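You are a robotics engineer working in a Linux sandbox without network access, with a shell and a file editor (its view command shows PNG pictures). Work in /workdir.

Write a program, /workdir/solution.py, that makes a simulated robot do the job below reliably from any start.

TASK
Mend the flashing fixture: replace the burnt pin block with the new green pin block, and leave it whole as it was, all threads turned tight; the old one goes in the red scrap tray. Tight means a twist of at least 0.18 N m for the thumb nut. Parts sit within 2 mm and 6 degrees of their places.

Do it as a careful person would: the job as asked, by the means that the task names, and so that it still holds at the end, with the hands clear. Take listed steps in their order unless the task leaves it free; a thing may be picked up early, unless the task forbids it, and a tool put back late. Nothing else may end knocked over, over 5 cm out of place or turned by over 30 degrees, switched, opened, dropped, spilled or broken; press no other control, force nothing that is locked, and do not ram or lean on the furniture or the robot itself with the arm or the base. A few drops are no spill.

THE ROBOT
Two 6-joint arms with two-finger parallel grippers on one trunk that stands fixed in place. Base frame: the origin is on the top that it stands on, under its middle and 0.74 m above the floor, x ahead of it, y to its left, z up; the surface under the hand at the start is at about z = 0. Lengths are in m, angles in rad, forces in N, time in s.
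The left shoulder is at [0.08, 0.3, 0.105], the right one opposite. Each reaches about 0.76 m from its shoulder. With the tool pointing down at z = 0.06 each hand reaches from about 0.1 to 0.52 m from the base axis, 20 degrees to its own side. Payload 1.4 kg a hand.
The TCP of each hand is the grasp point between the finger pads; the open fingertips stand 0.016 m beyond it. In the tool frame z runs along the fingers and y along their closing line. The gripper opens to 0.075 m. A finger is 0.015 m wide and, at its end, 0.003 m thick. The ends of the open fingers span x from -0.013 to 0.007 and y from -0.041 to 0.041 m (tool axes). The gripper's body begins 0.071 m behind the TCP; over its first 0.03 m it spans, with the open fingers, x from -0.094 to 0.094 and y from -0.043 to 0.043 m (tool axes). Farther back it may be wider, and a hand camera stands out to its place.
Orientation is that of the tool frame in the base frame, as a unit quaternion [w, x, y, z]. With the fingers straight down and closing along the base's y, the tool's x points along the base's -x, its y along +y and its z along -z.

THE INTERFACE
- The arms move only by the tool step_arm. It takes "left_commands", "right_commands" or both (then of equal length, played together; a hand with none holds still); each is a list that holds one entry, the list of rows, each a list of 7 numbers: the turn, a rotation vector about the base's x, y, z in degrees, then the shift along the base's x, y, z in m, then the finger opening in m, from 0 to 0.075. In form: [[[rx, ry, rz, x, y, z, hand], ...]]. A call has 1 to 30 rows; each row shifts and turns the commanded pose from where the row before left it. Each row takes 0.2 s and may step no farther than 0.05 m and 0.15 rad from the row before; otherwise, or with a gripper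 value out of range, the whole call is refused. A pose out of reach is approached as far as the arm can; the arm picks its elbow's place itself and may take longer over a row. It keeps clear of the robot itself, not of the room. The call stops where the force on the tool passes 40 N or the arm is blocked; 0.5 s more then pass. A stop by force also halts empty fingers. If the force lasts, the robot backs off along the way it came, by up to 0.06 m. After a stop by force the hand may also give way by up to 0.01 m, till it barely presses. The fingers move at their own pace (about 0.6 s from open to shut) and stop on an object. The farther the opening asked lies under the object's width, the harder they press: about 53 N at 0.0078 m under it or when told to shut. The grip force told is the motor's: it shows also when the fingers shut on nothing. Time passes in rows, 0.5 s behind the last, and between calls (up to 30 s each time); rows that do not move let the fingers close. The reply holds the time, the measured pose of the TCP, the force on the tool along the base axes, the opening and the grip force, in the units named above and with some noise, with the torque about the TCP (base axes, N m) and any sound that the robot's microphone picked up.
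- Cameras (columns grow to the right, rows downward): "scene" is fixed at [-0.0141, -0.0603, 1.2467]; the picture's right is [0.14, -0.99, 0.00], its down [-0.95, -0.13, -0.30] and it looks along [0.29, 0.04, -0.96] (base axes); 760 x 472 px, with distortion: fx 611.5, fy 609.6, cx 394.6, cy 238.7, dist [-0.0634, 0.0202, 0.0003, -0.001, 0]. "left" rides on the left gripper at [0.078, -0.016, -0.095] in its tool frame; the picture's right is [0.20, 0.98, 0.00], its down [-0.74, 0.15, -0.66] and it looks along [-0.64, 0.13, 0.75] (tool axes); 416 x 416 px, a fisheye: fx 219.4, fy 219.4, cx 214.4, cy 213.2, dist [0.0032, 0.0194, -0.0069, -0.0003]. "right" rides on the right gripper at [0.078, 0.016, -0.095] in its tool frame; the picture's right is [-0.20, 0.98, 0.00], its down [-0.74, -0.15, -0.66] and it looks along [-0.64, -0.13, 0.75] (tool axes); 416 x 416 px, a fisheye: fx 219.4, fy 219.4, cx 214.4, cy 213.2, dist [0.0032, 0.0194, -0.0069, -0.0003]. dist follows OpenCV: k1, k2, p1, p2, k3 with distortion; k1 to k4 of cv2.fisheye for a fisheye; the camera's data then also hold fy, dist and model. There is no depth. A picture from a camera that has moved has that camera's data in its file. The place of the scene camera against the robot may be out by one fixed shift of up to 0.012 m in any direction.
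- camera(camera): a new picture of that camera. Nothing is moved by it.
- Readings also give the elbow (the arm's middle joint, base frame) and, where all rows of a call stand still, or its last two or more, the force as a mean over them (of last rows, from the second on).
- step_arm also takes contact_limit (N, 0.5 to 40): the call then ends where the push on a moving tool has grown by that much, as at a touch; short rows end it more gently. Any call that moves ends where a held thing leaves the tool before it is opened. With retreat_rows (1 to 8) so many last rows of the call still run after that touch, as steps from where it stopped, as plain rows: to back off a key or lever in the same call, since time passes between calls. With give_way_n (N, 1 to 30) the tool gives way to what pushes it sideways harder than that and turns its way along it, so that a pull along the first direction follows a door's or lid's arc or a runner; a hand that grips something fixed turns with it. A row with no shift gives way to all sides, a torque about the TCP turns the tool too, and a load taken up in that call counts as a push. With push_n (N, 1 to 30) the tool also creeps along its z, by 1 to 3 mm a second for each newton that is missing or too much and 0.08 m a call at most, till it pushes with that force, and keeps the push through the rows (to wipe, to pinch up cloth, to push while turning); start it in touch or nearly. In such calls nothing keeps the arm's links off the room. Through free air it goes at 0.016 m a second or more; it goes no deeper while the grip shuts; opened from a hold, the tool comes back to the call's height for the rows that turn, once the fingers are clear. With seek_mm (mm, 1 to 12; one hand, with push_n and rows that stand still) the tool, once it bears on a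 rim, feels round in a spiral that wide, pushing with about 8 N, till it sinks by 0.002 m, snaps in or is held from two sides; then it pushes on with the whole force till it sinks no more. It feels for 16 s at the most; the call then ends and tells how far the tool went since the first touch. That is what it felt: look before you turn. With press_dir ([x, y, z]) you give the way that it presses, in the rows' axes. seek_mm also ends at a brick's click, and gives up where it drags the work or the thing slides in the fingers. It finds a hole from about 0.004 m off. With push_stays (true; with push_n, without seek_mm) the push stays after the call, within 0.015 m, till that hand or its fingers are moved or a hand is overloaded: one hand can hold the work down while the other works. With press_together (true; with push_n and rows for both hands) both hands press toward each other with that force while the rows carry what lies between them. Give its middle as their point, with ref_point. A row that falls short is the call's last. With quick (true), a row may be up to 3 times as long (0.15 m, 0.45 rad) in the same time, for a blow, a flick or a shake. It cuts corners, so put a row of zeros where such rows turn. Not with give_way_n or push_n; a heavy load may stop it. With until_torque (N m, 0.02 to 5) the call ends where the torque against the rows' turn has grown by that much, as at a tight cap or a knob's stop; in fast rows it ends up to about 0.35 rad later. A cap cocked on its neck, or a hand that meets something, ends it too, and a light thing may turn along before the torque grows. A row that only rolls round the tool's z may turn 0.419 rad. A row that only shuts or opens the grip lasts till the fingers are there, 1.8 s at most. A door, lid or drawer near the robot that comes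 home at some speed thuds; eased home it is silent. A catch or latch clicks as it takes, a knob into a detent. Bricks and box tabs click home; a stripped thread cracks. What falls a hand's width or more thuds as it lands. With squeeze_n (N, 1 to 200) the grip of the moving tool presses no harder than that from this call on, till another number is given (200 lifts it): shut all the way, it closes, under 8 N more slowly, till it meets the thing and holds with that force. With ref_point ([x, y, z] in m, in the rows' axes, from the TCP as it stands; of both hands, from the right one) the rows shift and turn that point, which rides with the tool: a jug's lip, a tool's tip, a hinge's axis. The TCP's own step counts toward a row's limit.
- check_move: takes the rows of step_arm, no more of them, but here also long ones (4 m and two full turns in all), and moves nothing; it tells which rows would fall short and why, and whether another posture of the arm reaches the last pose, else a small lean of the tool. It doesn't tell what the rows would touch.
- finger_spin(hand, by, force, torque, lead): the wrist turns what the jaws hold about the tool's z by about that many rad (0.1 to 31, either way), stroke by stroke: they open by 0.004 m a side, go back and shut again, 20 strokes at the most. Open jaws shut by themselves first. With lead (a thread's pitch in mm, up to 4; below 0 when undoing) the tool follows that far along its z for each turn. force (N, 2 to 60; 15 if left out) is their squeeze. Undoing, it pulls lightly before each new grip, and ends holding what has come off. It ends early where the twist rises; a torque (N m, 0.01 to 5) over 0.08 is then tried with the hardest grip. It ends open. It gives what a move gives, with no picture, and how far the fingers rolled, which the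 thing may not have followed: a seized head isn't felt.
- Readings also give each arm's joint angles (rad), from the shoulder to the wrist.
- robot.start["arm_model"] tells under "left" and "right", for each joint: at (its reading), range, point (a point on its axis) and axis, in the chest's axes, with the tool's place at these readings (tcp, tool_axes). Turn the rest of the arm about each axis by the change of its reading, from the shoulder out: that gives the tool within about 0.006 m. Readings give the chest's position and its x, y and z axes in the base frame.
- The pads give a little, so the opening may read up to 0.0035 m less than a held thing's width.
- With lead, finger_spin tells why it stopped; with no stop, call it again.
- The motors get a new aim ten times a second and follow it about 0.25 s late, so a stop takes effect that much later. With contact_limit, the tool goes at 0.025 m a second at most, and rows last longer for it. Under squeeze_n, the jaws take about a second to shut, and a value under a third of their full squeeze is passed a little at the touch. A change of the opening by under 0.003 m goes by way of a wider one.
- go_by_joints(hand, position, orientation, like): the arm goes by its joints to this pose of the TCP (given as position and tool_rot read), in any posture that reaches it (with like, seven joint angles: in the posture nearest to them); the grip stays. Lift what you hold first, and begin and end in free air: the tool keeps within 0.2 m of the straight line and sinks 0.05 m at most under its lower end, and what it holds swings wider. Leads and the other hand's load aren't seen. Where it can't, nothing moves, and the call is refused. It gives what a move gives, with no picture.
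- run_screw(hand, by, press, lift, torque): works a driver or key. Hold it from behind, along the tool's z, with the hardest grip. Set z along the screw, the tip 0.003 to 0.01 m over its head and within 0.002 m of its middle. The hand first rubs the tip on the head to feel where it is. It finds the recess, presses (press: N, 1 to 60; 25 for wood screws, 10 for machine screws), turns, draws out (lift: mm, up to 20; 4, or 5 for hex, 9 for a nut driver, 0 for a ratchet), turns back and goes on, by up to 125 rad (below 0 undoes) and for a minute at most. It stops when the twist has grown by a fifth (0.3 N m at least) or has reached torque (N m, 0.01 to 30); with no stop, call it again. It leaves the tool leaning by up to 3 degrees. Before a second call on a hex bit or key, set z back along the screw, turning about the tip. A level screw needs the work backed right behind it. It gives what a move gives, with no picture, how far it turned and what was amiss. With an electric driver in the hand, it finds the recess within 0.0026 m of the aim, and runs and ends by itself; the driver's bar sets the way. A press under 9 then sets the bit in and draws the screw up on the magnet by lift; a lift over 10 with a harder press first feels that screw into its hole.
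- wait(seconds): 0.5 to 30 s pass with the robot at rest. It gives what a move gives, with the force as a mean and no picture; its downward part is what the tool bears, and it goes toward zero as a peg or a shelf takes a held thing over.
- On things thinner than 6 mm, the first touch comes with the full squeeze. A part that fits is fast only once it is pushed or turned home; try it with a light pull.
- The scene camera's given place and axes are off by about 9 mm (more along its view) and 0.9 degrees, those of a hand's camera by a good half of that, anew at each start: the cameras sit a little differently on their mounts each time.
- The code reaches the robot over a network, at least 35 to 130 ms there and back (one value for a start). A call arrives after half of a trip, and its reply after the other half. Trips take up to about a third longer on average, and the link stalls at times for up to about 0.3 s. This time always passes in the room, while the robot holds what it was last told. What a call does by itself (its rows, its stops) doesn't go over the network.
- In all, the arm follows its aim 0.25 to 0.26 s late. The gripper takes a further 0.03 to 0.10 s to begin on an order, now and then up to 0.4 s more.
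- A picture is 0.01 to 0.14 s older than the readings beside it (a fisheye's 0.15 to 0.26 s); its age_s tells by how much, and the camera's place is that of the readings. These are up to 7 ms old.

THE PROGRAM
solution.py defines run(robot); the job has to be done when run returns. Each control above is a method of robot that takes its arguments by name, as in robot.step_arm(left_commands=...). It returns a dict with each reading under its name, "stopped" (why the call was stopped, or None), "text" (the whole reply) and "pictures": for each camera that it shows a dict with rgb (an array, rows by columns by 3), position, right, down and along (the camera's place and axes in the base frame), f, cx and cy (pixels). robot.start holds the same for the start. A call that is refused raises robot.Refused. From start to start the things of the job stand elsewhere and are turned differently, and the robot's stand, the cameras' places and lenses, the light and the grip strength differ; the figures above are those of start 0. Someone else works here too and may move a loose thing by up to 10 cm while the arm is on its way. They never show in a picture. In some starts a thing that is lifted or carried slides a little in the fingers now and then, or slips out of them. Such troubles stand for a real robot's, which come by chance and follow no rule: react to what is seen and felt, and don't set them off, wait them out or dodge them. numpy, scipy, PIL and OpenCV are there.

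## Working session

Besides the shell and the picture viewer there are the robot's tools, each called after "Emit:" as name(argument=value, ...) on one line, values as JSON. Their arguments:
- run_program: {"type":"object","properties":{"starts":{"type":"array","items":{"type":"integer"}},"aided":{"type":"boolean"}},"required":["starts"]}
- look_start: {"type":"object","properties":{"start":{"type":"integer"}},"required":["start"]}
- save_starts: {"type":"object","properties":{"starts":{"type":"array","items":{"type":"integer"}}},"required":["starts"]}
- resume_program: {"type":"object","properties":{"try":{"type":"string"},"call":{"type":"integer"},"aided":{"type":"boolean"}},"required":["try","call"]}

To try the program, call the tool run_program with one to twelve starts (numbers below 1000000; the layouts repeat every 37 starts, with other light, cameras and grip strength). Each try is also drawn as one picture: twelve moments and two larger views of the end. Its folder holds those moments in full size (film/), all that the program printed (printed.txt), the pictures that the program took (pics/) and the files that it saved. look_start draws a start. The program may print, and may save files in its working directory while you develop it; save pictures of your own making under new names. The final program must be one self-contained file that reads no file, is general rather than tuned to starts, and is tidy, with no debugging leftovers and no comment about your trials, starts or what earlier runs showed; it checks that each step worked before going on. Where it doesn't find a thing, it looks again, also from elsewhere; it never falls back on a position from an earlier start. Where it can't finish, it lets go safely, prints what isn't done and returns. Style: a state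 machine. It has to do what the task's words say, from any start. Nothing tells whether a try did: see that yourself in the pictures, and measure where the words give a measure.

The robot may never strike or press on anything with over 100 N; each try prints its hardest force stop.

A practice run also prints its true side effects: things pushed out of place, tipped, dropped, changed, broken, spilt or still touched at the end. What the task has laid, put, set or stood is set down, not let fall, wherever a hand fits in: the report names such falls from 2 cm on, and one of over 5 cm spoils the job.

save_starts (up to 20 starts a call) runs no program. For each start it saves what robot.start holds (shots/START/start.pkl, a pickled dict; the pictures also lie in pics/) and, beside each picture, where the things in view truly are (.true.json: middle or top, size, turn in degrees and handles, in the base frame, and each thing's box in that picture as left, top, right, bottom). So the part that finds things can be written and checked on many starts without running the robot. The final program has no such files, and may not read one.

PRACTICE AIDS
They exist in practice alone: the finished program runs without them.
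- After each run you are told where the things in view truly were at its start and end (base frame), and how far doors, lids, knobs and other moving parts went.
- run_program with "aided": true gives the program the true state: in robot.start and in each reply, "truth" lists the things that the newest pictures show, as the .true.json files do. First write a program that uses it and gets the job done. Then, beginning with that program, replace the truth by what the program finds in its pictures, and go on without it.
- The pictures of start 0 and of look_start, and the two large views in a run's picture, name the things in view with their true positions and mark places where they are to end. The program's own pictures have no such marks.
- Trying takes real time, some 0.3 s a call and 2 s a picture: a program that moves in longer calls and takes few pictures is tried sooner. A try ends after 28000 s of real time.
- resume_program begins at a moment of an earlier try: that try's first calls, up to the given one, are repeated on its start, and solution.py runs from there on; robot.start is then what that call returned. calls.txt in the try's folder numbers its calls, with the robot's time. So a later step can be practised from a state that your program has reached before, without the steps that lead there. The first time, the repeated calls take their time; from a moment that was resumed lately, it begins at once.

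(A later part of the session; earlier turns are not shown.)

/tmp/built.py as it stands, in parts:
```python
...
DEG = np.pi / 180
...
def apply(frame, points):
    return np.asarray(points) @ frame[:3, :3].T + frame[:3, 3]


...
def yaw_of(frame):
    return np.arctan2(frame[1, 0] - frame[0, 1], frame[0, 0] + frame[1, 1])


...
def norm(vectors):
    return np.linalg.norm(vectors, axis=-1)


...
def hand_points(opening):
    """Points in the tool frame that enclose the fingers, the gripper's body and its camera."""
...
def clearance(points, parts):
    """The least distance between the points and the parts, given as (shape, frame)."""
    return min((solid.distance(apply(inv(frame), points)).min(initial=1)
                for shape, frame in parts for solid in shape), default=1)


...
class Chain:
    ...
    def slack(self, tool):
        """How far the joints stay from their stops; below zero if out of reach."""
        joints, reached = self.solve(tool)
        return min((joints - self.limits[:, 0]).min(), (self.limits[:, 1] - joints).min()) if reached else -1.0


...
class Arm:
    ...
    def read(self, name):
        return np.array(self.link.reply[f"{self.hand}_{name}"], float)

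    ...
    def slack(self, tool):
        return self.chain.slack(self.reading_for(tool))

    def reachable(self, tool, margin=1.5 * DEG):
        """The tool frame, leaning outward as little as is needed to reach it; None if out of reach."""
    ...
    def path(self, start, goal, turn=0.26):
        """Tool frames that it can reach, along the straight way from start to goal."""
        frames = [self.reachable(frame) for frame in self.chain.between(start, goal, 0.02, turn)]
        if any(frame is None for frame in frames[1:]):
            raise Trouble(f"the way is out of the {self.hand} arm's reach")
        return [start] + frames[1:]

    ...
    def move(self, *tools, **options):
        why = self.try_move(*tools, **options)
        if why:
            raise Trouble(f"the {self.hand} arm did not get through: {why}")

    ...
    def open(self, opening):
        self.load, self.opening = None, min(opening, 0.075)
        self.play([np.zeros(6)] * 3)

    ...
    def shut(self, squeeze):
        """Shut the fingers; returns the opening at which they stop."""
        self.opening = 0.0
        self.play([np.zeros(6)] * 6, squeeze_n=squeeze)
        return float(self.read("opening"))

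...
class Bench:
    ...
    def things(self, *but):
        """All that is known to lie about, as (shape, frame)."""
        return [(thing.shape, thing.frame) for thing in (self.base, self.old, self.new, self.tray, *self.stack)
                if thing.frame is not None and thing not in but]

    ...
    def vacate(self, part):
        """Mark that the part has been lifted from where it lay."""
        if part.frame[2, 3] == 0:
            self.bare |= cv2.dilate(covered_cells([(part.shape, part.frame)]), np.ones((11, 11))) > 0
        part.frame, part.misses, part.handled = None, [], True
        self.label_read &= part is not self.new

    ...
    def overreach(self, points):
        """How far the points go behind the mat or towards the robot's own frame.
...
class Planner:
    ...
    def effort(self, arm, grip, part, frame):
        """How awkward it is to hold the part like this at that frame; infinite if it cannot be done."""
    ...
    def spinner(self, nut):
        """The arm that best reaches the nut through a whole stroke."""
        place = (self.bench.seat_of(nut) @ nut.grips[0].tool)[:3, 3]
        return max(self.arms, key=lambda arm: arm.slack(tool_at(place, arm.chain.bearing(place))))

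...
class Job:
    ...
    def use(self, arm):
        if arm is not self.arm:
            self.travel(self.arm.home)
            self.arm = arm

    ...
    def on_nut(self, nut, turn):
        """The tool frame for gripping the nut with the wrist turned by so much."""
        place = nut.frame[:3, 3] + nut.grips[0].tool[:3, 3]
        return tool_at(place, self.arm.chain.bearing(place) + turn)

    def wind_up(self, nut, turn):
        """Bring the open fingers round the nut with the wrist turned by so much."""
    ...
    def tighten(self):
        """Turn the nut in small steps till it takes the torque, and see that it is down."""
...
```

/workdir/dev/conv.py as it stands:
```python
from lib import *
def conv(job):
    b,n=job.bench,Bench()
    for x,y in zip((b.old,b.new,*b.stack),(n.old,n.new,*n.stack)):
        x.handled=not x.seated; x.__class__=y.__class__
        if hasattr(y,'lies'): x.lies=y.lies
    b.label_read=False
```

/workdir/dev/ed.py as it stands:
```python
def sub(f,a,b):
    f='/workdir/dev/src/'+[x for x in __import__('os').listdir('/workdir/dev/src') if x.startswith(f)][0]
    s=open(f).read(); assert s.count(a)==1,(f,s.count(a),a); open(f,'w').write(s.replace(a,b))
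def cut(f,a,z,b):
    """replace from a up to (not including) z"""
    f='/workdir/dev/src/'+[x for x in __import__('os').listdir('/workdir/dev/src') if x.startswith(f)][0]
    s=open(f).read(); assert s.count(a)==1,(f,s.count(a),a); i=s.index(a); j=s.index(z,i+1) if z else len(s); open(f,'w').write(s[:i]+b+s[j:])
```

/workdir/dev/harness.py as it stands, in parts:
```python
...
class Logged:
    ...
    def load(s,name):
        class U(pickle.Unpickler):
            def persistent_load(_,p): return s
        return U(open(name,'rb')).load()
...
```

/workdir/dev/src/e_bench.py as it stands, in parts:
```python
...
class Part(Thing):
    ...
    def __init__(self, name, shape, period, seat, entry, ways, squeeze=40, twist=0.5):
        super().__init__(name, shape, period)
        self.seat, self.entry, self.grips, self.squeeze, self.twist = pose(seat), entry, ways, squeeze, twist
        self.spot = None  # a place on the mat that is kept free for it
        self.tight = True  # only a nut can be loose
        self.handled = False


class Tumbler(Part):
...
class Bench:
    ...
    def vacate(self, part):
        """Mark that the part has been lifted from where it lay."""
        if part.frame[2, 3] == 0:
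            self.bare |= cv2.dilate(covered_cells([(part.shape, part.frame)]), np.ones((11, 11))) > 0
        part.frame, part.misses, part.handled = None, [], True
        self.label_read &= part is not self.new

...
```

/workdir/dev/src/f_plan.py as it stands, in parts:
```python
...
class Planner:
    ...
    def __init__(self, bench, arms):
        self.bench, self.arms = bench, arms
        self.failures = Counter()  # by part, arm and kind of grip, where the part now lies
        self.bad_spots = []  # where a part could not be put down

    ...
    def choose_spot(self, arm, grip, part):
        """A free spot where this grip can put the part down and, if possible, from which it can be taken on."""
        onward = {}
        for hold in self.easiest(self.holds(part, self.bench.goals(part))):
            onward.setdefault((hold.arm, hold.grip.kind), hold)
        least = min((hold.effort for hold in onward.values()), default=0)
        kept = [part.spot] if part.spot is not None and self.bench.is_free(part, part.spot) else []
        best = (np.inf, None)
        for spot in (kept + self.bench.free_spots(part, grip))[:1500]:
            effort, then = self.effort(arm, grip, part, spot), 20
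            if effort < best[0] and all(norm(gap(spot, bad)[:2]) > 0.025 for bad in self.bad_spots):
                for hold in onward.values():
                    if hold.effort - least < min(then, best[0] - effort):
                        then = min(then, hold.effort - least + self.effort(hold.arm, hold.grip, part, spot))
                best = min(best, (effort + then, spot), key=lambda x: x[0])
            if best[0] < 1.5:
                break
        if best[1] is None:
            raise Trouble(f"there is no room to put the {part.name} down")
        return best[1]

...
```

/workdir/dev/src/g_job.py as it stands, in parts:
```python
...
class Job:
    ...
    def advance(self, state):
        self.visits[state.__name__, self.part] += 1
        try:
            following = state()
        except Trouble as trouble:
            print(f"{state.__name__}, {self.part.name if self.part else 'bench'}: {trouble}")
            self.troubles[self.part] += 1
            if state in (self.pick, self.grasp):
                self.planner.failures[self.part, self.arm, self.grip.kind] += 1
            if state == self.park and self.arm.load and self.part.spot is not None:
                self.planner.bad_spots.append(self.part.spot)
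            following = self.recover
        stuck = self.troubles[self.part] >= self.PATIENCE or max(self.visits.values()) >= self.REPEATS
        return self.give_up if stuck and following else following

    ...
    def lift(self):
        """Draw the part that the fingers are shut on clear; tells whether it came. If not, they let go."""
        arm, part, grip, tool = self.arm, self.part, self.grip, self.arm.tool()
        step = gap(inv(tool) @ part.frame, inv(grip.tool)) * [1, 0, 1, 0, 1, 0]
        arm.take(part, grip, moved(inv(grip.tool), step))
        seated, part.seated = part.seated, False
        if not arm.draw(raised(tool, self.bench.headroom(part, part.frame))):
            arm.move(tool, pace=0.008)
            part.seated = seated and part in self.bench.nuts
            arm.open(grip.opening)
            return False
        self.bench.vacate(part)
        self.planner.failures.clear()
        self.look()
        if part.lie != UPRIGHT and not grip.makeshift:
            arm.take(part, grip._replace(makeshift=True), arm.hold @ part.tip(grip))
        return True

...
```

```bash
cd /workdir; cut -c1-170 runs/040_start97/trace.txt | grep -v " check \| recover "
```

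```text
[300] pick l green pin block 612s/24s [302.0, 33.0, 42.0] y-46.0 t88
[314] grasp l green pin block 616s/7s [306.0, 31.0, 52.0] y-48.0 t88
    [322] lower True z-expected -4.1 xy [-1.81 -2.94]
[317] park l green pin block 632s/23s [298.0, 232.0, 21.0] y-119.0 t90
[327] pick l green pin block 659s/30s [298.0, 232.0, 21.0] y-119.0 t90
[341] grasp l green pin block 663s/8s [298.0, 233.0, 26.0] y9.0 t90
    [349] lower True z-expected -1.9 xy [4.68 0.41]
[344] park l green pin block 680s/23s [355.0, 252.0, 9.0] y0.0 t180
[354] pick l green pin block 700s/25s [355.0, 252.0, 9.0] y0.0 t180
[365] grasp l green pin block 704s/11s [356.0, 252.0, 17.0] y0.0 t180
    [373] lower True z-expected -2.9 xy [ 5.97 -1.45]
[368] park l green pin block 721s/21s [385.0, 248.0, 21.0] y-91.0 t90
[378] pick l green pin block 746s/26s [385.0, 248.0, 21.0] y-91.0 t90
[392] grasp l green pin block 750s/5s [388.0, 248.0, 30.0] y-92.0 t92
    [401] lower True z-expected -2.0 xy [-0.46  0.09]
[395] park l green pin block 786s/55s [170.0, -83.0, 21.0] y61.0 t90
pick, green pin block: the right arm did not get through: out of reach
[407] pick r green pin block 801s/7s [170.0, -83.0, 21.0] y61.0 t90
[413] pick r green pin block 822s/20s [170.0, -83.0, 21.0] y61.0 t90
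[425] grasp r green pin block 826s/5s [170.0, -82.0, 29.0] y60.0 t90
    [433] lower True z-expected -3.2 xy [-0.98 -1.82]
[428] park r green pin block 843s/28s [182.0, -125.0, 21.0] y59.0 t90
[439] pick r green pin block 864s/24s [182.0, -125.0, 21.0] y59.0 t90
[450] grasp r green pin block 867s/6s [183.0, -124.0, 29.0] y59.0 t90
    [458] lower True z-expected -2.2 xy [ 0.09 -1.59]
[453] park r green pin block 882s/25s [184.0, -125.0, 21.0] y59.0 t90
[464] pick r green pin block 903s/23s [184.0, -125.0, 21.0] y59.0 t90
[477] grasp r green pin block 907s/7s [185.0, -124.0, 31.0] y59.0 t90
    [485] lower True z-expected -3.1 xy [ 0.16 -0.34]
[480] park r green pin block 922s/25s [183.0, -123.0, 21.0] y60.0 t90
[491] pick r green pin block 936s/18s [183.0, -123.0, 21.0] y60.0 t90
[501] grasp r green pin block 940s/6s [185.0, -122.0, 32.0] y60.0 t90
    [509] lower True z-expected -2.8 xy [-0.35 -0.91]
[504] park r green pin block 956s/28s [183.0, -125.0, 21.0] y60.0 t90
[515] pick r green pin block 965s/13s [183.0, -125.0, 21.0] y60.0 t90
[523] grasp r green pin block 969s/7s [183.0, -125.0, 30.0] y60.0 t90
    [531] lower True z-expected -2.7 xy [-1.06 -0.09]
[526] park r green pin block 983s/22s [184.0, -123.0, 21.0] y60.0 t90
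[537] pick r green pin block 998s/18s [184.0, -123.0, 21.0] y60.0 t90
[548] grasp r green pin block 1002s/6s [184.0, -122.0, 30.0] y60.0 t90
    [556] lower True z-expected -3.0 xy [-0.22 -0.64]
[551] park r green pin block 1016s/23s [184.0, -124.0, 21.0] y59.0 t90
[562] pick r green pin block 1030s/17s [184.0, -124.0, 21.0] y59.0 t90
[572] grasp r green pin block 1034s/6s [186.0, -122.0, 31.0] y59.0 t90
    [580] lower True z-expected -2.5 xy [-0.21 -0.56]
[575] park r green pin block 1050s/23s [185.0, -123.0, 21.0] y60.0 t90
[586] pick r green pin block 1060s/12s [185.0, -123.0, 21.0] y60.0 t90
[594] grasp r green pin block 1064s/7s [185.0, -123.0, 30.0] y60.0 t90
    [602] lower True z-expected -2.3 xy [-1.13 -0.79]
[597] park r green pin block 1081s/26s [183.0, -125.0, 21.0] y60.0 t90
[608] pick r green pin block 1099s/18s [183.0, -125.0, 21.0] y60.0 t90
[620] grasp r green pin block 1103s/5s [184.0, -124.0, 31.0] y60.0 t90
    [628] lower True z-expected -3.2 xy [ 0.15 -0.34]
[623] park r green pin block 1117s/19s [184.0, -123.0, 21.0] y60.0 t90
[634] pick r green pin block 1123s/8s [184.0, -123.0, 21.0] y60.0 t90
[640] grasp r green pin block 1127s/7s [185.0, -122.0, 30.0] y60.0 t90
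    [648] lower True z-expected -3.0 xy [-0.42 -0.84]
[643] park r green pin block 1141s/19s [184.0, -123.0, 21.0] y60.0 t90
[654] pick r green pin block 1162s/20s [184.0, -123.0, 21.0] y60.0 t90
[668] grasp r green pin block 1166s/5s [183.0, -124.0, 30.0] y61.0 t90
    [678] lower True z-expected 3.3 xy [-2.15 -0.37]
park, green pin block: it met something on the way down
[671] park r green pin block 1179s/19s [182.0, -124.0, 21.0] y60.0 t91
    [684] lower True z-expected -0.4 xy [ 0.56 -1.22]
[679] park r green pin block 1197s/25s [187.0, -152.0, 21.0] y60.0 t90
[690] pick r green pin block 1217s/19s [187.0, -152.0, 21.0] y60.0 t90
[703] grasp r green pin block 1221s/5s [188.0, -151.0, 31.0] y60.0 t90
    [711] lower True z-expected -2.8 xy [ 0.86 -0.28]
[706] park r green pin block 1236s/21s [185.0, -151.0, 21.0] y60.0 t90
[717] pick r green pin block 1254s/18s [185.0, -151.0, 21.0] y60.0 t90
[729] grasp r green pin block 1258s/6s [185.0, -150.0, 31.0] y60.0 t90
    [737] lower True z-expected -2.9 xy [-1.03  0.52]
[732] park r green pin block 1274s/22s [183.0, -151.0, 21.0] y60.0 t90
[743] pick r green pin block 1290s/16s [183.0, -151.0, 21.0] y60.0 t90
[754] grasp r green pin block 1294s/6s [185.0, -151.0, 30.0] y59.0 t90
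    [762] lower True z-expected -2.3 xy [ 0.83 -1.02]
[757] park r green pin block 1308s/20s [185.0, -152.0, 21.0] y59.0 t90
[768] pick r green pin block 1327s/18s [185.0, -152.0, 21.0] y59.0 t90
[780] grasp r green pin block 1330s/5s [187.0, -150.0, 31.0] y59.0 t90
    [788] lower True z-expected -3.2 xy [-0.62 -0.5 ]
[783] park r green pin block 1346s/21s [183.0, -150.0, 21.0] y60.0 t90
[794] pick r green pin block 1359s/14s [183.0, -150.0, 21.0] y60.0 t90
[803] grasp r green pin block 1362s/5s [182.0, -151.0, 30.0] y60.0 t90
    [811] lower True z-expected -2.6 xy [-1.7  -0.56]
[806] park r green pin block 1379s/23s [182.0, -152.0, 21.0] y60.0 t90
[817] pick r green pin block 1395s/16s [182.0, -152.0, 21.0] y60.0 t90
```

```bash
cd /workdir/dev; python3 - <<'EOF'
from lib import *
from harness import *
log=pickle.load(open('../runs/034_start97/log.pkl','rb'))
class R: start=log[0][2]; Refused=Exception
for st in ('0377_choose','0463_choose','0742_choose'):
  job,_,n=Logged(R).load(f'../runs/040_start97/st/{st}.pkl'); b=job.bench; p=b.new
  print(st,p.lie,p.frame[:3,3],yaw_of(p.frame)/DEG)
  for a in job.arms:
    for g in p.grips:
      t=p.frame@g.tool; P=apply(t,hand_points(g.opening)); e=job.planner.effort(a,g,p,p.frame)
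      if e<np.inf or not g.makeshift: print('  ',a.hand,g.kind.turn,g.makeshift,f'eff {e:.1f} room {clearance(P,b.things(p)):.3f} slack {a.slack(t)/DEG:.0f} over {b.overreach(P):.3f}')
EOF
grep -c "robot's body" ../runs/040_start97/calls.txt; python3 - <<'EOF'
import pickle
L=pickle.load(open('/workdir/runs/040_start97/log.pkl','rb'))
print([(i+296,r['text'][:60]) for i,(n,k,r) in enumerate(L) if n=='check_move' and 'every row' not in r['text']][:6])
EOF
```

```text
0377_choose 1 [0.4  0.25 0.  ] -0.20068793566115367
   left 0 False eff inf room 0.031 slack -57 over 0.084
   left 0 True eff 2.5 room 0.028 slack 23 over 0.025
   left 90 True eff 0.0 room 0.054 slack 25 over 0.000
   left 270 True eff 0.0 room 0.041 slack 25 over 0.000
   right 0 False eff inf room 0.031 slack -57 over 0.084
0
[(327, 'left hand would fall short: row 5, 6 (row 5: joint 4 at its '), (406, 'right hand would fall short: row 4, 5, 6, 7, 8, 9, 10 (row 4'), (438, 'right hand would fall short: row 3 (row 3: the arm would mee'), (463, 'right hand would fall short: row 11 (row 11: the arm would m'), (490, 'right hand would fall short: row 11 (row 11: the arm would m'), (514, 'right hand would fall short: row 11 (row 11: the arm would m')]Traceback (most recent call last):
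  File "<stdin>", line 6, in <module>
  File "/workdir/dev/harness.py", line 37, in load
    return U(open(name,'rb')).load()
             ~~~~^^^^^^^^^^^
FileNotFoundError: [Errno 2] No such file or directory: '../runs/040_start97/st/0463_choose.pkl'
```

```bash
cd /workdir/dev; python3 - <<'EOF'
from ed import *
sub('f_','''        self.bad_spots = []  # where a part could not be put down''','''        self.tried = []  # spots where a part could not be put down, or has lain already''')
sub('f_','''            effort, then = self.effort(arm, grip, part, spot), 20
            if effort < best[0] and all(norm(gap(spot, bad)[:2]) > 0.025 for bad in self.bad_spots):
''','''            repeats = sum(norm(gap(spot, other)[:2]) < 0.03 for other in self.tried)
            effort, then = self.effort(arm, grip, part, spot) + 4 * repeats, 20
            if effort < best[0]:
''')
sub('g_','''self.planner.bad_spots.append(self.part.spot)''','''self.planner.tried.append(self.part.spot)''')
sub('g_','''        self.bench.vacate(part)
        self.planner.failures.clear()
''','''        self.planner.tried.append(part.frame)
        self.planner.failures.clear()
        self.bench.vacate(part)
''')
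EOF
grep -n "bad_spots" *.py src/*.py | grep -v solution_v1; cat psim.py; ls ../runs/040_start97/st | sed -n 30,50p | tr '\n' ' '
```

```text
"""Planner-level simulation with a perfect robot, random layouts and random slips."""
from lib import *
from harness import *
import multiprocessing as mp, io, contextlib
class Fake:
    class Refused(Exception): pass
    start=None
    def check_move(s,**k): return {"text":""}
    def step_arm(s,**k):
        rep=dict(s.job.link.reply,stopped=None,text='')
        for a in s.job.arms:
            for row in k.get(a.hand+'_commands',[[]])[0]:
                f=pose(rep[a.hand+'_position'],Rotation.from_quat(np.roll(rep[a.hand+'_tool_rot'],-1)).as_matrix())
                f=moved(f,np.r_[row[3:6],np.array(row[:3])*DEG])
                rep[a.hand+'_position']=f[:3,3]; rep[a.hand+'_tool_rot']=np.roll(Rotation.from_matrix(f[:3,:3]).as_quat(),1)
                rep[a.hand+'_opening']=max(row[6],a.grip.width if a.load else 0)
        return rep
class Sim(Job):
    def note(s,x): s.notes.append(x)
    def carry(s,goal,end):
        part,a,b=s.part,s.arm,s.bench; p0=(a.tool()@a.hold); s.travel(goal)
        if s.rng.random()<s.pslip:
            for k in range(200):
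                t=s.rng.random(); xy=(1-t)*p0[:2,3]+t*end[:2,3]+s.rng.normal(size=2)*(.01+k*.0003)
                f=flat_pose(*xy,0,yaw_of(p0 if t<.5 else end)+s.rng.normal()*.4)
                if clearance(apply(f,part.points),b.things(part))>.002 and clearance(apply(f,np.array([[0,0,.003]])),b.things(part))>.01 and f[0,3]<b.base.frame[0,3]+.11 and not b.on_fixture(f) and b.floor(part,f)==0: break
            part.frame=f; a.load=None; s.note(f'SLIP({part.name[:7]})'); a.open(.035); return False
        a.move(*a.path(a.tool(),end@inv(a.hold))[1:]); part.frame=end; a.open(a.grip.width+.009); s.rise(.03); return True
    def unscrew(s):
        nut=s.part; nut.tight=False; s.arm.opening=.046; s.travel(s.on_nut(nut,s.SWING)); nut.frame=s.bench.seat_of(nut)
        s.grip=nut.grips[0]._replace(tool=inv(nut.frame)@s.on_nut(nut,s.SWING)); return s.grasp
    def pick(s):
        s.arm.opening=s.grip.opening; t=s.part.frame@s.grip.tool; s.travel(raised(t,.045)); s.arm.move(*s.arm.path(s.arm.tool(),t)[1:]); return s.grasp
    def grasp(s):
        a,p=s.arm,s.part; t=a.tool(); a.opening=0; a.take(p,s.grip,inv(s.grip.tool)); p.seated=False
        a.move(*a.path(t,raised(t,s.bench.headroom(p,p.frame)))[1:]); s.bench.vacate(p); s.planner.failures.clear(); return s.deliver
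    def park(s):
        a,p=s.arm,s.part; t=time.time(); p.spot=s.planner.choose_spot(a,a.present_grip(),p); s.slow=max(s.slow,time.time()-t)
        if s.bench.scrapped or p is s.bench.old: s.note(f'relay({p.name[:7]})')
        if s.carry(raised(p.spot,.035)@inv(a.hold),p.spot): p.spot=None
        return s.choose
    def discard(s):
        a=s.arm; g=s.planner.choose_goal(a,a.present_grip(),s.part)
        s.bench.scrapped=s.carry(raised(g,.06)@inv(a.hold),g); return s.choose
    def seat(s):
        a,p=s.arm,s.part; g=s.planner.choose_goal(a,a.present_grip(),p); e=s.planner.effort(a,a.present_grip(),p,g)
        if e>3: s.note(f'hard({p.name[:7]} {e:.1f})')
        if s.carry(raised(g,p.entry+.016-g[2,3])@inv(a.hold),g): p.frame=s.bench.seat_of(p); p.seated=True
        return s.choose
    def check(s): return s.choose
    def screw(s): s.part.tight=True; s.part.frame=levelled(s.part.frame,Nut.HOME); return s.choose
    def inspect(s): s.done=True
    def give_up(s): return None
def load(run):
    r=Logged(Fake()); old,name,n=r.load(glob.glob(run+'/st/*_allot.pkl')[0]); log=load_log(run)
    r.robot.start=r.start=log[0][2]; job=Sim(r); r.robot.job=job; b=job.bench
    for a,o in zip(job.arms,old.arms): a.state=o.state*np.repeat([1,0],[9,6])
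    for t,o in zip((b.base,b.old,b.new,b.tray,*b.stack),(old.bench.base,old.bench.old,old.bench.new,old.bench.tray,*old.bench.stack)): t.frame,t.seated=o.frame,o.seated
    for l in pickle.load(open(run+'/looks.pkl','rb')):
        if l['n']>n: break
        p=Picture(log[l['n']][2]['pictures'][l['hand']]); p.mask_hand(l['mount'],l['opening']); p.camera=l['camera']; b.note_mat(p)
    return job
RUNS=sorted(x for p in('027','031','033') for x in glob.glob(f'/workdir/runs/{p}_*'))
def make(seed):
    rng=np.random.default_rng(seed); run=RUNS[seed%len(RUNS)]; job=load(run); b=job.bench
    job.rng,job.notes,job.done,job.slow,job.pslip=rng,[],False,0,(0 if seed%2 else .15)
    if seed>=len(RUNS) or b.new.frame is None:
        m=b.base.frame[:3,3]
        for t in(b.new,b.tray):
            if t.frame is not None: b.bare|=(cv2.dilate(covered_cells([(t.shape,t.frame)]),np.ones((25,25)))>0)&(BENCH_CELLS[...,0]<m[0]+.115)
            t.frame=None
        for t,lo,hi in((b.tray,(-.085,-.235),(.1,-.17)),(b.new,(-.15,-.2),(.105,.19))):
            while 1:
                f=flat_pose(*(m[:2]+rng.uniform(lo,hi)),0,rng.uniform(-np.pi,np.pi))
                if clearance(apply(f,t.points),b.things())>(.012 if t is b.new else .003) and (t is b.tray or b.floor(t,f)==0 and not b.on_fixture(f) and norm(f[:2,3]-m[:2])<.21): break
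            t.frame=f; b.bare&=cv2.dilate(covered_cells([(t.shape,f)]),np.ones((5,5)))==0
    return job,run
def one(seed):
    job,run=make(seed); b=job.bench; info=f'{seed} {run[-7:]} base{b.base.frame[:2,3]} g{b.new.frame[:2,3]-b.base.frame[:2,3]} t{b.tray.frame[:2,3]-b.base.frame[:2,3]}'
    out=io.StringIO(); state=job.allot
    with contextlib.redirect_stdout(out):
        try:
            while state and sum(job.troubles.values())<4 and max(job.visits.values(),default=0)<9: state=job.advance(state)
        except Exception as e:
            import traceback; print(traceback.format_exc()[-300:])
    return job.done,info,job.notes,sorted(set(out.getvalue().splitlines())),job.slow
if __name__=='__main__':
    a,z=map(int,sys.argv[1:3]); res=mp.Pool(os.cpu_count()).map(one,range(a,z),1)
    for d,info,notes,tr,slow in res:
        if not d or tr or sum('relay' in x for x in notes)>2 or slow>15: print('OK ' if d else 'BAD',info,*notes,tr,f'{slow:.0f}s')
    print(sum(r[0] for r in res),'of',len(res),Counter(x.split(' ')[0] if x.startswith('hard') else x for r in res for x in r[2]),'slowest',max(r[4] for r in res))
0411_check.pkl 0412_choose.pkl 0413_pick.pkl 0425_grasp.pkl 0428_deliver.pkl 0428_park.pkl 0436_check.pkl 0437_choose.pkl 0439_pick.pkl 0450_grasp.pkl 0453_deliver.pkl 0453_park.pkl 0461_check.pkl 0462_choose.pkl 0464_pick.pkl 0477_grasp.pkl 0480_deliver.pkl 0480_park.pkl 0488_check.pkl 0489_choose.pkl 0491_pick.pkl 
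```

```bash
cd /workdir/dev; python3 - <<'EOF'
from ed import *
sub('f_','''        self.tried = []  # spots where a part could not be put down, or has lain already
''','')
sub('f_','for other in self.tried)','for other in part.tried)')
sub('g_','''self.planner.tried.append(self.part.spot)''','''self.part.tried.append(self.part.spot)''')
sub('g_','''        self.planner.tried.append(part.frame)
''','')
sub('e_','''        self.handled = False
''','''        self.handled = False
        self.tried = []  # places where it has lain already, or could not be put down
''')
sub('e_','''        part.frame, part.misses, part.handled = None, [], True
''','''        part.tried.append(part.frame)
        part.frame, part.misses, part.handled = None, [], True
''')
EOF
sed -i 's/x.handled=not x.seated;/x.handled=not x.seated; x.tried=[];/; s/b.label_read=False/b.label_read=False; job.visits.clear()/' conv.py
sed -i 's#034_start97/st/0296_recover#040_start97/st/0461_check#' cfg.json; cat cfg.json; (python3 psim.py 0 24 > /tmp/psim.txt 2>&1 &) ; sed -n 460,463p ../runs/040_start97/calls.txt | cut -c1-60
```

```text
{"resume":"/workdir/runs/040_start97/st/0461_check.pkl","exec":"__import__('conv').conv(job)","stop":"job.bench.new.seated or max(job.troubles.values(),default=0)>=9 or max(job.visits.values())>=25"}
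460 880.3 s step_arm
461 882.2 s step_arm
462 882.3 s camera
463 882.8 s check_move
```

Emit:
resume_program(try="040_start97", call=461, aided=true)

```text
start 97: the program ran to its end; ended at 1060 s after 116 calls; force stops 0; side effects: none; picture: runs/041_start97/film.png
truly, at the start (base frame, m): green pin block middle [0.385, 0.045, 0.009], turned 153.0 degrees; nest plate middle [0.3, 0.04, 0.037], turned -90.0 degrees; reference board middle [0.3, 0.04, 0.041], turned -90.0 degrees; red bridge middle [0.3, 0.04, 0.05], turned -90.0 degrees; thumb nut middle [0.3, 0.096, 0.066], turned -90.0 degrees; thumb nut middle [0.3, -0.016, 0.066], turned -90.0 degrees; burnt pin block middle [0.3, 0.04, 0.027], turned -90.0 degrees; red scrap tray top [0.287, -0.167, 0.004], turned -121.0 degrees; white plug middle [0.351, 0.295, 0.005], turned -90.0 degrees; white plug middle [0.351, 0.341, 0.005], turned -90.0 degrees; blue plug middle [0.348, 0.395, 0.005], turned -90.0 degrees; blue plug middle [0.347, 0.441, 0.005], turned -90.0 degrees; docked watch head middle [0.469, 0.47, 0.051], turned -20.0 degrees; red scrap tray middle [0.287, -0.167, 0.014], turned -121.0 degrees; white lead middle [0.229, 0.318, 0.002]; red plug middle [0.348, 0.495, 0.005], turned -90.0 degrees
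truly, at the end (base frame, m): green pin block middle [0.3, 0.04, 0.027], turned -90.0 degrees; nest plate middle [0.195, 0.049, 0.003], turned -90.0 degrees; reference board middle [0.224, -0.069, 0.004], turned -120.0 degrees; red bridge middle [0.298, 0.181, 0.01], turned 0.0 degrees; thumb nut middle [0.185, 0.154, 0.007], turned -62.0 degrees; thumb nut middle [0.38, -0.07, 0.007], turned -62.0 degrees; burnt pin block middle [0.291, -0.169, 0.013], turned -121.0 degrees; red scrap tray top [0.287, -0.167, 0.004], turned -121.0 degrees; white plug middle [0.362, 0.293, 0.005], turned -92.0 degrees; white plug middle [0.354, 0.34, 0.005], turned -89.0 degrees; blue plug middle [0.348, 0.395, 0.005], turned -90.0 degrees; blue plug middle [0.347, 0.441, 0.005], turned -90.0 degrees; white lead middle [0.236, 0.317, 0.002]; docked watch head middle [0.469, 0.47, 0.051], turned -20.0 degrees; red scrap tray middle [0.287, -0.167, 0.014], turned -121.0 degrees; red plug middle [0.348, 0.495, 0.005], turned -90.0 degrees
```

```bash
cd /workdir; cut -c1-170 runs/041_start97/trace.txt | grep -v " check \| recover "; cat /tmp/psim.txt
```

```text
[464] pick r green pin block 902s/20s [184.0, -125.0, 21.0] y59.0 t90
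[477] grasp r green pin block 906s/7s [184.0, -125.0, 31.0] y59.0 t90
    [485] lower True z-expected -2.3 xy [ 0.59 -1.63]
[480] park r green pin block 924s/30s [184.0, -167.0, 21.0] y60.0 t90
[491] pick r green pin block 936s/13s [184.0, -167.0, 21.0] y60.0 t90
[500] grasp r green pin block 940s/6s [185.0, -166.0, 30.0] y59.0 t90
    [508] lower True z-expected -3.5 xy [-0.36 -0.32]
[503] park r green pin block 957s/28s [211.0, -137.0, 21.0] y60.0 t90
[513] pick r green pin block 986s/32s [211.0, -137.0, 21.0] y60.0 t90
[528] grasp r green pin block 990s/6s [210.0, -137.0, 30.0] y60.0 t90
    [536] lower True z-expected -2.5 xy [-0.52  1.47]
[531] park r green pin block 1006s/27s [129.0, 68.0, 9.0] y1.0 t0
[541] pick r green pin block 1015s/13s [129.0, 68.0, 9.0] y1.0 t0
[548] grasp r green pin block 1019s/7s [129.0, 70.0, 17.0] y1.0 t0
    [570] lower True z-expected -1.5 xy [-0.62  0.24]
[551] seat r green pin block 1054s/60s [300.0, 40.0, 27.0] y-90.0 t0
    [577] seat off [ 0.14 -0.02] 0.1 q0.85 [-0.13  0.73] 0.3 q0.94 True
[573] verify r green pin block 1060s/10s [300.0, 40.0, 27.0] y-90.0 t0
24 of 24 Counter({'SLIP(referen)': 7, 'SLIP(red bri)': 6, 'SLIP(right t)': 5, 'relay(referen)': 4, 'SLIP(nest pl)': 3, 'SLIP(burnt p)': 3, 'relay(nest pl)': 1, 'relay(green p)': 1}) slowest 9.2116219997406
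```

```bash
cd /workdir/dev; cat > ex7.py <<'EOF'
from lib import *
def undo(job,nut):
    arm=job.arm; job.wind_up(nut,-40*DEG); arm.shut(60); T=[]
    for t in list(range(-37,30,3))+[45,60]:
        arm.move(arm.reachable(job.on_nut(nut,t*DEG))); T.append(arm.read('ft_torque')[2])
    arm.open(.046); print('undo',nut.name[:5],np.array(T).round(2).tolist(),flush=True)
def go(job,r):
    for nut in job.bench.nuts:
        job.part=nut; job.use(job.planner.spinner(nut)); arm=job.arm
        undo(job,nut)
        for k in range(2):
            n=len(r.log); job.tighten()
            print('tighten',[round(x[2][arm.hand+'_ft_torque'][2],2) for x in r.log[n:] if x[0]=='step_arm'][-16:],[x[2].get('sound') for x in r.log[n:] if x[2].get('sound')])
            if k==0: undo(job,nut)
EOF
echo '{"exp":"ex7"}' > cfg.json
```

```text
(no output)
```

Emit:
run_program(starts=[115,116], aided=true)

```text
start 115: the program ran to its end; ended at 267 s after 211 calls; force stops 0; side effects: none; picture: runs/042_start115/film.png
truly, at the start (base frame, m): green pin block middle [0.38, 0.086, 0.009], turned 32.0 degrees; nest plate middle [0.35, -0.06, 0.037], turned -90.0 degrees; reference board middle [0.35, -0.06, 0.041], turned -90.0 degrees; red bridge middle [0.35, -0.06, 0.05], turned -90.0 degrees; thumb nut middle [0.35, -0.004, 0.066], turned -90.0 degrees; thumb nut middle [0.35, -0.116, 0.066], turned -90.0 degrees; burnt pin block middle [0.35, -0.06, 0.027], turned -90.0 degrees; red scrap tray top [0.372, -0.277, 0.004], turned -99.0 degrees; blue plug middle [0.398, 0.295, 0.005], turned -90.0 degrees; red scrap tray middle [0.372, -0.277, 0.014], turned -99.0 degrees; blue plug middle [0.397, 0.341, 0.005], turned -90.0 degrees; white plug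 middle [0.401, 0.241, 0.005], turned -90.0 degrees; red plug middle [0.398, 0.395, 0.005], turned -90.0 degrees; white plug middle [0.401, 0.195, 0.005], turned -90.0 degrees; docked watch head middle [0.519, 0.37, 0.051], turned -20.0 degrees; blue lead middle [0.279, 0.318, 0.002]
truly, at the end (base frame, m): green pin block middle [0.38, 0.086, 0.009], turned 32.0 degrees; nest plate middle [0.35, -0.06, 0.037], turned -90.0 degrees; reference board middle [0.35, -0.06, 0.041], turned -90.0 degrees; red bridge middle [0.35, -0.06, 0.05], turned -90.0 degrees; thumb nut middle [0.35, -0.004, 0.066], turned -114.0 degrees; thumb nut middle [0.35, -0.116, 0.066], turned -112.0 degrees; burnt pin block middle [0.35, -0.06, 0.027], turned -90.0 degrees; red scrap tray top [0.372, -0.277, 0.004], turned -99.0 degrees; white plug middle [0.401, 0.241, 0.005], turned -90.0 degrees; blue plug middle [0.398, 0.295, 0.005], turned -90.0 degrees; white plug middle [0.401, 0.195, 0.005], turned -90.0 degrees; blue plug middle [0.397, 0.341, 0.005], turned -90.0 degrees; docked watch head middle [0.519, 0.37, 0.051], turned -20.0 degrees; red plug middle [0.398, 0.395, 0.005], turned -90.0 degrees; red scrap tray middle [0.372, -0.277, 0.014], turned -99.0 degrees; white lead middle [0.279, 0.218, 0.002]
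undo right [-0.08, -0.05, -0.03, -0.11, -0.1, -0.06, -0.02, -0.03, -0.03, -0.05, -0.05, -0tighten [0.0, 0.0, 0.0, -0.02, -0.01, 0.05, 0.1, 0.03, 0.06, 0.02, 0.16, 0.13, 0.36, 0.07,undo right [-0.21, -0.26, -0.23, -0.17, -0.16, -0.09, -0.05, -0.11, -0.08, -0.08, -0.06, -tighten [-0.03, -0.02, 0.03, 0.0, 0.04, 0.03, 0.02, 0.06, 0.06, 0.03, 0.06, 0.11, 0.36, -0

start 116: the program ran to its end; ended at 283 s after 211 calls; force stops 0; side effects: none; picture: runs/042_start116/film.png
truly, at the start (base frame, m): green pin block middle [0.327, 0.204, 0.009], turned 120.0 degrees; nest plate middle [0.3, 0.04, 0.037], turned -90.0 degrees; reference board middle [0.3, 0.04, 0.041], turned -90.0 degrees; red bridge middle [0.3, 0.04, 0.05], turned -90.0 degrees; thumb nut middle [0.3, 0.096, 0.066], turned -90.0 degrees; thumb nut middle [0.3, -0.016, 0.066], turned -90.0 degrees; red scrap tray top [0.39, -0.157, 0.004], turned -98.0 degrees; white plug middle [0.351, 0.295, 0.005], turned -90.0 degrees; white plug middle [0.351, 0.341, 0.005], turned -90.0 degrees; blue plug middle [0.348, 0.395, 0.005], turned -90.0 degrees; red scrap tray middle [0.39, -0.157, 0.014], turned -98.0 degrees; blue plug middle [0.347, 0.441, 0.005], turned -90.0 degrees; docked watch head middle [0.469, 0.47, 0.051], turned -20.0 degrees; white lead middle [0.229, 0.318, 0.002]; red plug middle [0.348, 0.495, 0.005], turned -90.0 degrees; blue lead middle [0.229, 0.418, 0.002]
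truly, at the end (base frame, m): green pin block middle [0.327, 0.204, 0.009], turned 120.0 degrees; nest plate middle [0.3, 0.04, 0.037], turned -90.0 degrees; reference board middle [0.3, 0.04, 0.041], turned -90.0 degrees; red bridge middle [0.3, 0.04, 0.05], turned -90.0 degrees; thumb nut middle [0.3, 0.096, 0.066], turned -115.0 degrees; thumb nut middle [0.3, -0.016, 0.066], turned -115.0 degrees; red scrap tray top [0.39, -0.157, 0.004], turned -98.0 degrees; white plug middle [0.351, 0.295, 0.005], turned -90.0 degrees; white plug middle [0.351, 0.341, 0.005], turned -90.0 degrees; blue plug middle [0.348, 0.395, 0.005], turned -90.0 degrees; white lead middle [0.229, 0.318, 0.002]; red scrap tray middle [0.39, -0.157, 0.014], turned -98.0 degrees; blue plug middle [0.347, 0.441, 0.005], turned -90.0 degrees; blue lead middle [0.229, 0.418, 0.002]; docked watch head middle [0.469, 0.47, 0.051], turned -20.0 degrees; red plug middle [0.348, 0.495, 0.005], turned -90.0 degrees
undo right [-0.11, -0.06, -0.05, -0.08, -0.04, -0.07, -0.06, -0.06, -0.06, -0.06, -0.04, -tighten [-0.01, -0.02, -0.06, 0.08, 0.07, 0.07, 0.09, 0.03, 0.09, 0.1, 0.3, 0.32, 0.41, 0.undo right [-0.25, -0.28, -0.24, -0.22, -0.16, -0.11, -0.13, -0.13, -0.11, -0.06, -0.09, -tighten [-0.06, -0.02, 0.04, 0.05, 0.01, 0.03, 0.09, 0.07, 0.03, 0.09, 0.22, 0.28, 0.33, 0
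```

```bash
cd /workdir; cat runs/042_*/trace.txt | cut -c1-220
```

```text
[0] begin l  0s/2s 
[1] survey r  28s/37s 
[16] allot r  28s/3s 
undo left  [-0.08, -0.09, -0.07, -0.07, -0.03, -0.04, -0.07, -0.07, -0.05, -0.03, -0.06, -0.01, -0.06, -0.05, -0.05, -0.06, -0.01, -0.02, 0.0, -0.03, -0.05, -0.03, -0.04, -0.05, -0.04]
tighten [0.02, -0.04, -0.01, -0.01, 0.04, 0.03, 0.05, 0.02, 0.05, 0.08, 0.12, 0.25, 0.35, 0.39, 0.03, 0.0] []
undo left  [-0.28, -0.31, -0.24, -0.25, -0.21, -0.17, -0.14, -0.11, -0.08, -0.1, -0.09, -0.06, -0.08, -0.07, -0.07, -0.05, -0.05, -0.05, -0.02, -0.04, -0.02, -0.07, -0.04, -0.08, -0.02]
tighten [-0.04, -0.02, -0.04, 0.01, -0.02, 0.06, 0.02, 0.02, 0.02, 0.08, 0.16, 0.28, 0.35, 0.42, 0.0, 0.06] []
undo right [-0.08, -0.05, -0.03, -0.11, -0.1, -0.06, -0.02, -0.03, -0.03, -0.05, -0.05, -0.05, -0.05, -0.03, -0.03, -0.08, -0.05, -0.05, -0.06, -0.04, -0.01, -0.03, -0.04, -0.05, -0.03]
tighten [0.0, 0.0, 0.0, -0.02, -0.01, 0.05, 0.1, 0.03, 0.06, 0.02, 0.16, 0.13, 0.36, 0.07, -0.04] []
undo right [-0.21, -0.26, -0.23, -0.17, -0.16, -0.09, -0.05, -0.11, -0.08, -0.08, -0.06, -0.08, -0.05, -0.04, -0.05, -0.03, -0.04, -0.04, -0.02, -0.05, -0.07, -0.05, -0.02, -0.01, -0.02]
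tighten [-0.03, -0.02, 0.03, 0.0, 0.04, 0.03, 0.02, 0.06, 0.06, 0.03, 0.06, 0.11, 0.36, -0.01, -0.02] []
[0] begin l  0s/2s 
[1] survey r  29s/37s 
[16] allot r  29s/4s 
undo left  [-0.09, -0.11, -0.06, -0.08, -0.05, -0.07, -0.05, -0.06, -0.07, -0.11, -0.07, -0.08, -0.06, -0.05, -0.04, -0.05, -0.05, -0.03, -0.04, -0.03, -0.06, 0.0, -0.07, -0.06, -0.09]
tighten [0.01, -0.05, 0.01, -0.04, 0.04, 0.05, 0.04, 0.04, 0.06, 0.06, 0.13, 0.23, 0.32, 0.37, 0.02, 0.0] []
undo left  [-0.21, -0.32, -0.37, -0.27, -0.22, -0.22, -0.19, -0.16, -0.13, -0.13, -0.11, -0.1, -0.08, -0.06, -0.09, -0.07, -0.08, -0.09, -0.06, -0.02, -0.03, -0.05, -0.06, -0.02, -0.04]
tighten [0.0, -0.04, -0.05, -0.06, 0.04, 0.08, 0.08, 0.09, 0.12, 0.24, 0.33, 0.38, -0.01, 0.0] []
undo right [-0.11, -0.06, -0.05, -0.08, -0.04, -0.07, -0.06, -0.06, -0.06, -0.06, -0.04, -0.06, -0.08, -0.06, -0.05, -0.02, -0.05, -0.05, -0.04, -0.01, -0.05, -0.05, -0.04, -0.06, -0.06]
tighten [-0.01, -0.02, -0.06, 0.08, 0.07, 0.07, 0.09, 0.03, 0.09, 0.1, 0.3, 0.32, 0.41, 0.03, -0.03] []
undo right [-0.25, -0.28, -0.24, -0.22, -0.16, -0.11, -0.13, -0.13, -0.11, -0.06, -0.09, -0.05, -0.07, -0.07, -0.1, -0.03, -0.04, -0.05, -0.07, -0.03, -0.06, -0.06, -0.08, -0.04, -0.07]
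tighten [-0.06, -0.02, 0.04, 0.05, 0.01, 0.03, 0.09, 0.07, 0.03, 0.09, 0.22, 0.28, 0.33, 0.41, -0.03, -0.01] []
```

```bash
cd /workdir/dev; ls ../runs/032_start81; python3 - <<'EOF'
import pickle,glob,os,numpy as np
for run in sorted(glob.glob('../runs/02[5-9]_*')+glob.glob('../runs/03[0-3]_*')):
    if not os.path.exists(run+'/log.pkl'): continue
    st=sorted(os.listdir(run+'/st'))
    if not any('tighten' in s for s in st): continue
    L=pickle.load(open(run+'/log.pkl','rb')); out=[]
    if len(L)<300: continue
    for a,b in zip(st,st[1:]):
        if 'tighten' in a:
            i,j=int(a[:4]),int(b[:4]); seg=[(k,r) for n,k,r in L[i+1:j+1] if n=='step_arm']
            h='left' if 'left_commands' in seg[-1][0] else 'right'
            T=[r[h+'_ft_torque'][2] for k,r in seg if k[h+'_commands'][0][-1][6]==0 and 'squeeze_n' not in k]
            if T: out.append(f"{h[0]} n{len(T)} first{np.round(T[:2],2).tolist()} base {np.percentile(T,25):.2f} last{np.round(T[-3:],2).tolist()}")
    print(run[-7:],' | '.join(out))
EOF
```

```text
calls.txt
film
film.png
pics
printed.txt
solution.py
_start1 l n4 first[0.13, 0.27] base 0.24 last[0.27, 0.32, 0.41] | r n12 first[0.03, 0.04] base 0.06 last[0.13, 0.27, 0.36]
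start42 l n4 first[0.2, 0.27] base 0.25 last[0.27, 0.33, 0.38] | r n5 first[0.05, 0.21] base 0.21 last[0.27, 0.3, 0.4]
start49 l n12 first[0.06, 0.06] base 0.06 last[0.17, 0.26, 0.37] | r n2 first[0.13, 0.37] base 0.19 last[0.13, 0.37]
start50 l n7 first[0.01, 0.07] base 0.14 last[0.33, 0.35, 0.5] | r n17 first[0.03, 0.04] base 0.04 last[0.27, 0.34, 0.4]
start51 l n5 first[0.16, 0.16] base 0.16 last[0.26, 0.34, 0.44] | l n5 first[0.12, 0.2] base 0.20 last[0.26, 0.32, 0.39]
start52 l n7 first[0.09, 0.09] base 0.12 last[0.25, 0.34, 0.36] | r n5 first[0.1, 0.15] base 0.15 last[0.22, 0.27, 0.36]
start55 l n12 first[0.05, 0.08] base 0.05 last[0.27, 0.34, 0.42] | r n8 first[0.04, 0.07] base 0.04 last[0.24, 0.28, 0.37]
start56 l n10 first[0.04, 0.05] base 0.04 last[0.24, 0.3, 0.41] | r n5 first[0.12, 0.24] base 0.24 last[0.32, 0.35, 0.48]
start57 l n12 first[0.04, 0.05] base 0.04 last[0.22, 0.34, 0.41] | r n6 first[0.04, 0.08] base 0.12 last[0.29, 0.35, 0.43]
start58 l n7 first[0.05, 0.06] base 0.07 last[0.19, 0.32, 0.36] | r n5 first[0.15, 0.16] base 0.16 last[0.29, 0.3, 0.38]
start59 l n4 first[0.09, 0.2] base 0.17 last[0.2, 0.27, 0.38] | l n6 first[0.07, 0.05] base 0.09 last[0.21, 0.29, 0.36]
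start60 l n5 first[0.04, 0.05] base 0.05 last[0.05, 0.11, 0.36] | r n8 first[0.05, 0.0] base 0.06 last[0.28, 0.31, 0.42]
start61 r n12 first[0.08, 0.05] base 0.05 last[0.24, 0.32, 0.38] | r n9 first[0.03, 0.08] base 0.06 last[0.11, 0.31, 0.38]
start62 l n3 first[0.25, 0.27] base 0.26 last[0.25, 0.27, 0.39] | l n6 first[0.12, 0.19] base 0.19 last[0.29, 0.35, 0.48]
start63 l n6 first[0.15, 0.23] base 0.22 last[0.28, 0.29, 0.37] | r n10 first[0.06, 0.08] base 0.06 last[0.04, 0.24, 0.56]
start74 l n2 first[0.27, 0.36] base 0.29 last[0.27, 0.36] | r n3 first[0.25, 0.27] base 0.26 last[0.25, 0.27, 0.4]
start75 l n5 first[0.06, 0.15] base 0.11 last[0.11, 0.32, 0.39] | r n2 first[0.3, 0.36] base 0.32 last[0.3, 0.36]
start76 l n9 first[0.05, 0.06] base 0.07 last[0.25, 0.31, 0.37] | r n5 first[0.17, 0.23] base 0.23 last[0.25, 0.34, 0.45]
start77 l n5 first[0.11, 0.18] base 0.18 last[0.26, 0.33, 0.43] | r n12 first[0.02, 0.05] base 0.07 last[0.32, 0.33, 0.39]
start78 r n9 first[0.07, 0.05] base 0.07 last[0.25, 0.32, 0.36] | r n5 first[0.2, 0.18] base 0.20 last[0.28, 0.31, 0.42]
start79 l n3 first[0.21, 0.33] base 0.27 last[0.21, 0.33, 0.37] | r n4 first[0.14, 0.2] base 0.18 last[0.2, 0.3, 0.38]
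start80 l n4 first[0.12, 0.28] base 0.24 last[0.28, 0.32, 0.41] | r n6 first[0.16, 0.15] base 0.17 last[0.25, 0.29, 0.44]
start91 l n7 first[0.06, 0.08] base 0.11 last[0.21, 0.3, 0.37] | r n5 first[0.15, 0.22] base 0.22 last[0.31, 0.35, 0.39]
```

```bash
cd /workdir/dev; cat > ex8.py <<'EOF'
from lib import *
def go(job,r):
    nut=job.bench.nuts[0]; job.part=nut; job.use(job.planner.spinner(nut)); arm=job.arm
    job.wind_up(nut,job.SWING); arm.shut(60); T=[]
    for t in range(94,-40,-6):
        arm.move(arm.reachable(job.on_nut(nut,t*DEG))); T.append(arm.read('ft_torque')[2])
        if 'crack' in job.link.reply['text']: T.append(99); break
    arm.open(.046); print('over',np.array(T).round(2).tolist(),flush=True)
EOF
echo '{"exp":"ex8"}' > cfg.json
```

```text
(no output)
```

Emit:
run_program(starts=[117], aided=true)

```text
start 117: the program ran to its end; ended at 67 s after 50 calls; force stops 0; side effects: none; picture: runs/043_start117/film.png
truly, at the start (base frame, m): green pin block middle [0.185, 0.172, 0.009], turned 36.0 degrees; nest plate middle [0.35, 0.04, 0.037], turned -90.0 degrees; reference board middle [0.35, 0.04, 0.041], turned -90.0 degrees; red bridge middle [0.35, 0.04, 0.05], turned -90.0 degrees; thumb nut middle [0.35, 0.096, 0.066], turned -90.0 degrees; thumb nut middle [0.35, -0.016, 0.066], turned -90.0 degrees; red scrap tray top [0.284, -0.136, 0.004], turned -117.0 degrees; white plug middle [0.401, 0.295, 0.005], turned -90.0 degrees; white plug middle [0.401, 0.341, 0.005], turned -90.0 degrees; blue plug middle [0.398, 0.395, 0.005], turned -90.0 degrees; white lead middle [0.279, 0.318, 0.002]; blue plug middle [0.397, 0.441, 0.005], turned -90.0 degrees; blue lead middle [0.279, 0.418, 0.002]; docked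 watch head middle [0.519, 0.47, 0.051], turned -20.0 degrees; red scrap tray middle [0.284, -0.136, 0.014], turned -117.0 degrees; red plug middle [0.398, 0.495, 0.005], turned -90.0 degrees
truly, at the end (base frame, m): green pin block middle [0.185, 0.172, 0.009], turned 36.0 degrees; nest plate middle [0.35, 0.04, 0.037], turned -90.0 degrees; reference board middle [0.35, 0.04, 0.041], turned -90.0 degrees; red bridge middle [0.35, 0.04, 0.05], turned -90.0 degrees; thumb nut middle [0.35, 0.096, 0.066], turned -142.0 degrees; thumb nut middle [0.35, -0.016, 0.066], turned -90.0 degrees; red scrap tray top [0.284, -0.136, 0.004], turned -117.0 degrees; white plug middle [0.401, 0.295, 0.005], turned -90.0 degrees; red scrap tray middle [0.284, -0.136, 0.014], turned -117.0 degrees; white lead middle [0.279, 0.318, 0.002]; white plug middle [0.401, 0.341, 0.005], turned -90.0 degrees; fixture leaflet middle [0.615, -0.07, 0.133], turned -93.0 degrees; blue plug middle [0.398, 0.395, 0.005], turned -90.0 degrees; blue lead middle [0.279, 0.418, 0.002]; blue plug middle [0.397, 0.441, 0.005], turned -90.0 degrees; red plug middle [0.398, 0.495, 0.005], turned -90.0 degrees
over [0.11, 0.15, 0.24, 0.29, 0.41, 0.5, 0.63, 0.71, 0.68, 0.54, 0.36, 0.61, 0.9, 0.89, 0.
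```

```bash
cd /workdir; cat runs/043_*/trace.txt | cut -c1-220
```

```text
[0] begin l  0s/2s 
[1] survey r  28s/38s 
[16] allot r  28s/3s 
over [0.11, 0.15, 0.24, 0.29, 0.41, 0.5, 0.63, 0.71, 0.68, 0.54, 0.36, 0.61, 0.9, 0.89, 0.64, 0.55, 0.37, 0.6, 0.89, 0.78, 0.59, 0.42, 0.51]
```

```bash
cd /workdir/dev; cat > cfg.json <<'EOF'
{"drops":{"block":0.6,"plate":0.25,"board":0.0,"bridge":0.0,"nut":0.5},"seed":3,"stop":"(job.bench.scrapped and job.bench.plate.seated) or sum(n for p,n in job.troubles.items())>=22 or max(job.troubles.values(),default=0)>=9 or max(job.visits.values())>=14"}
EOF
```

```text
(no output)
```

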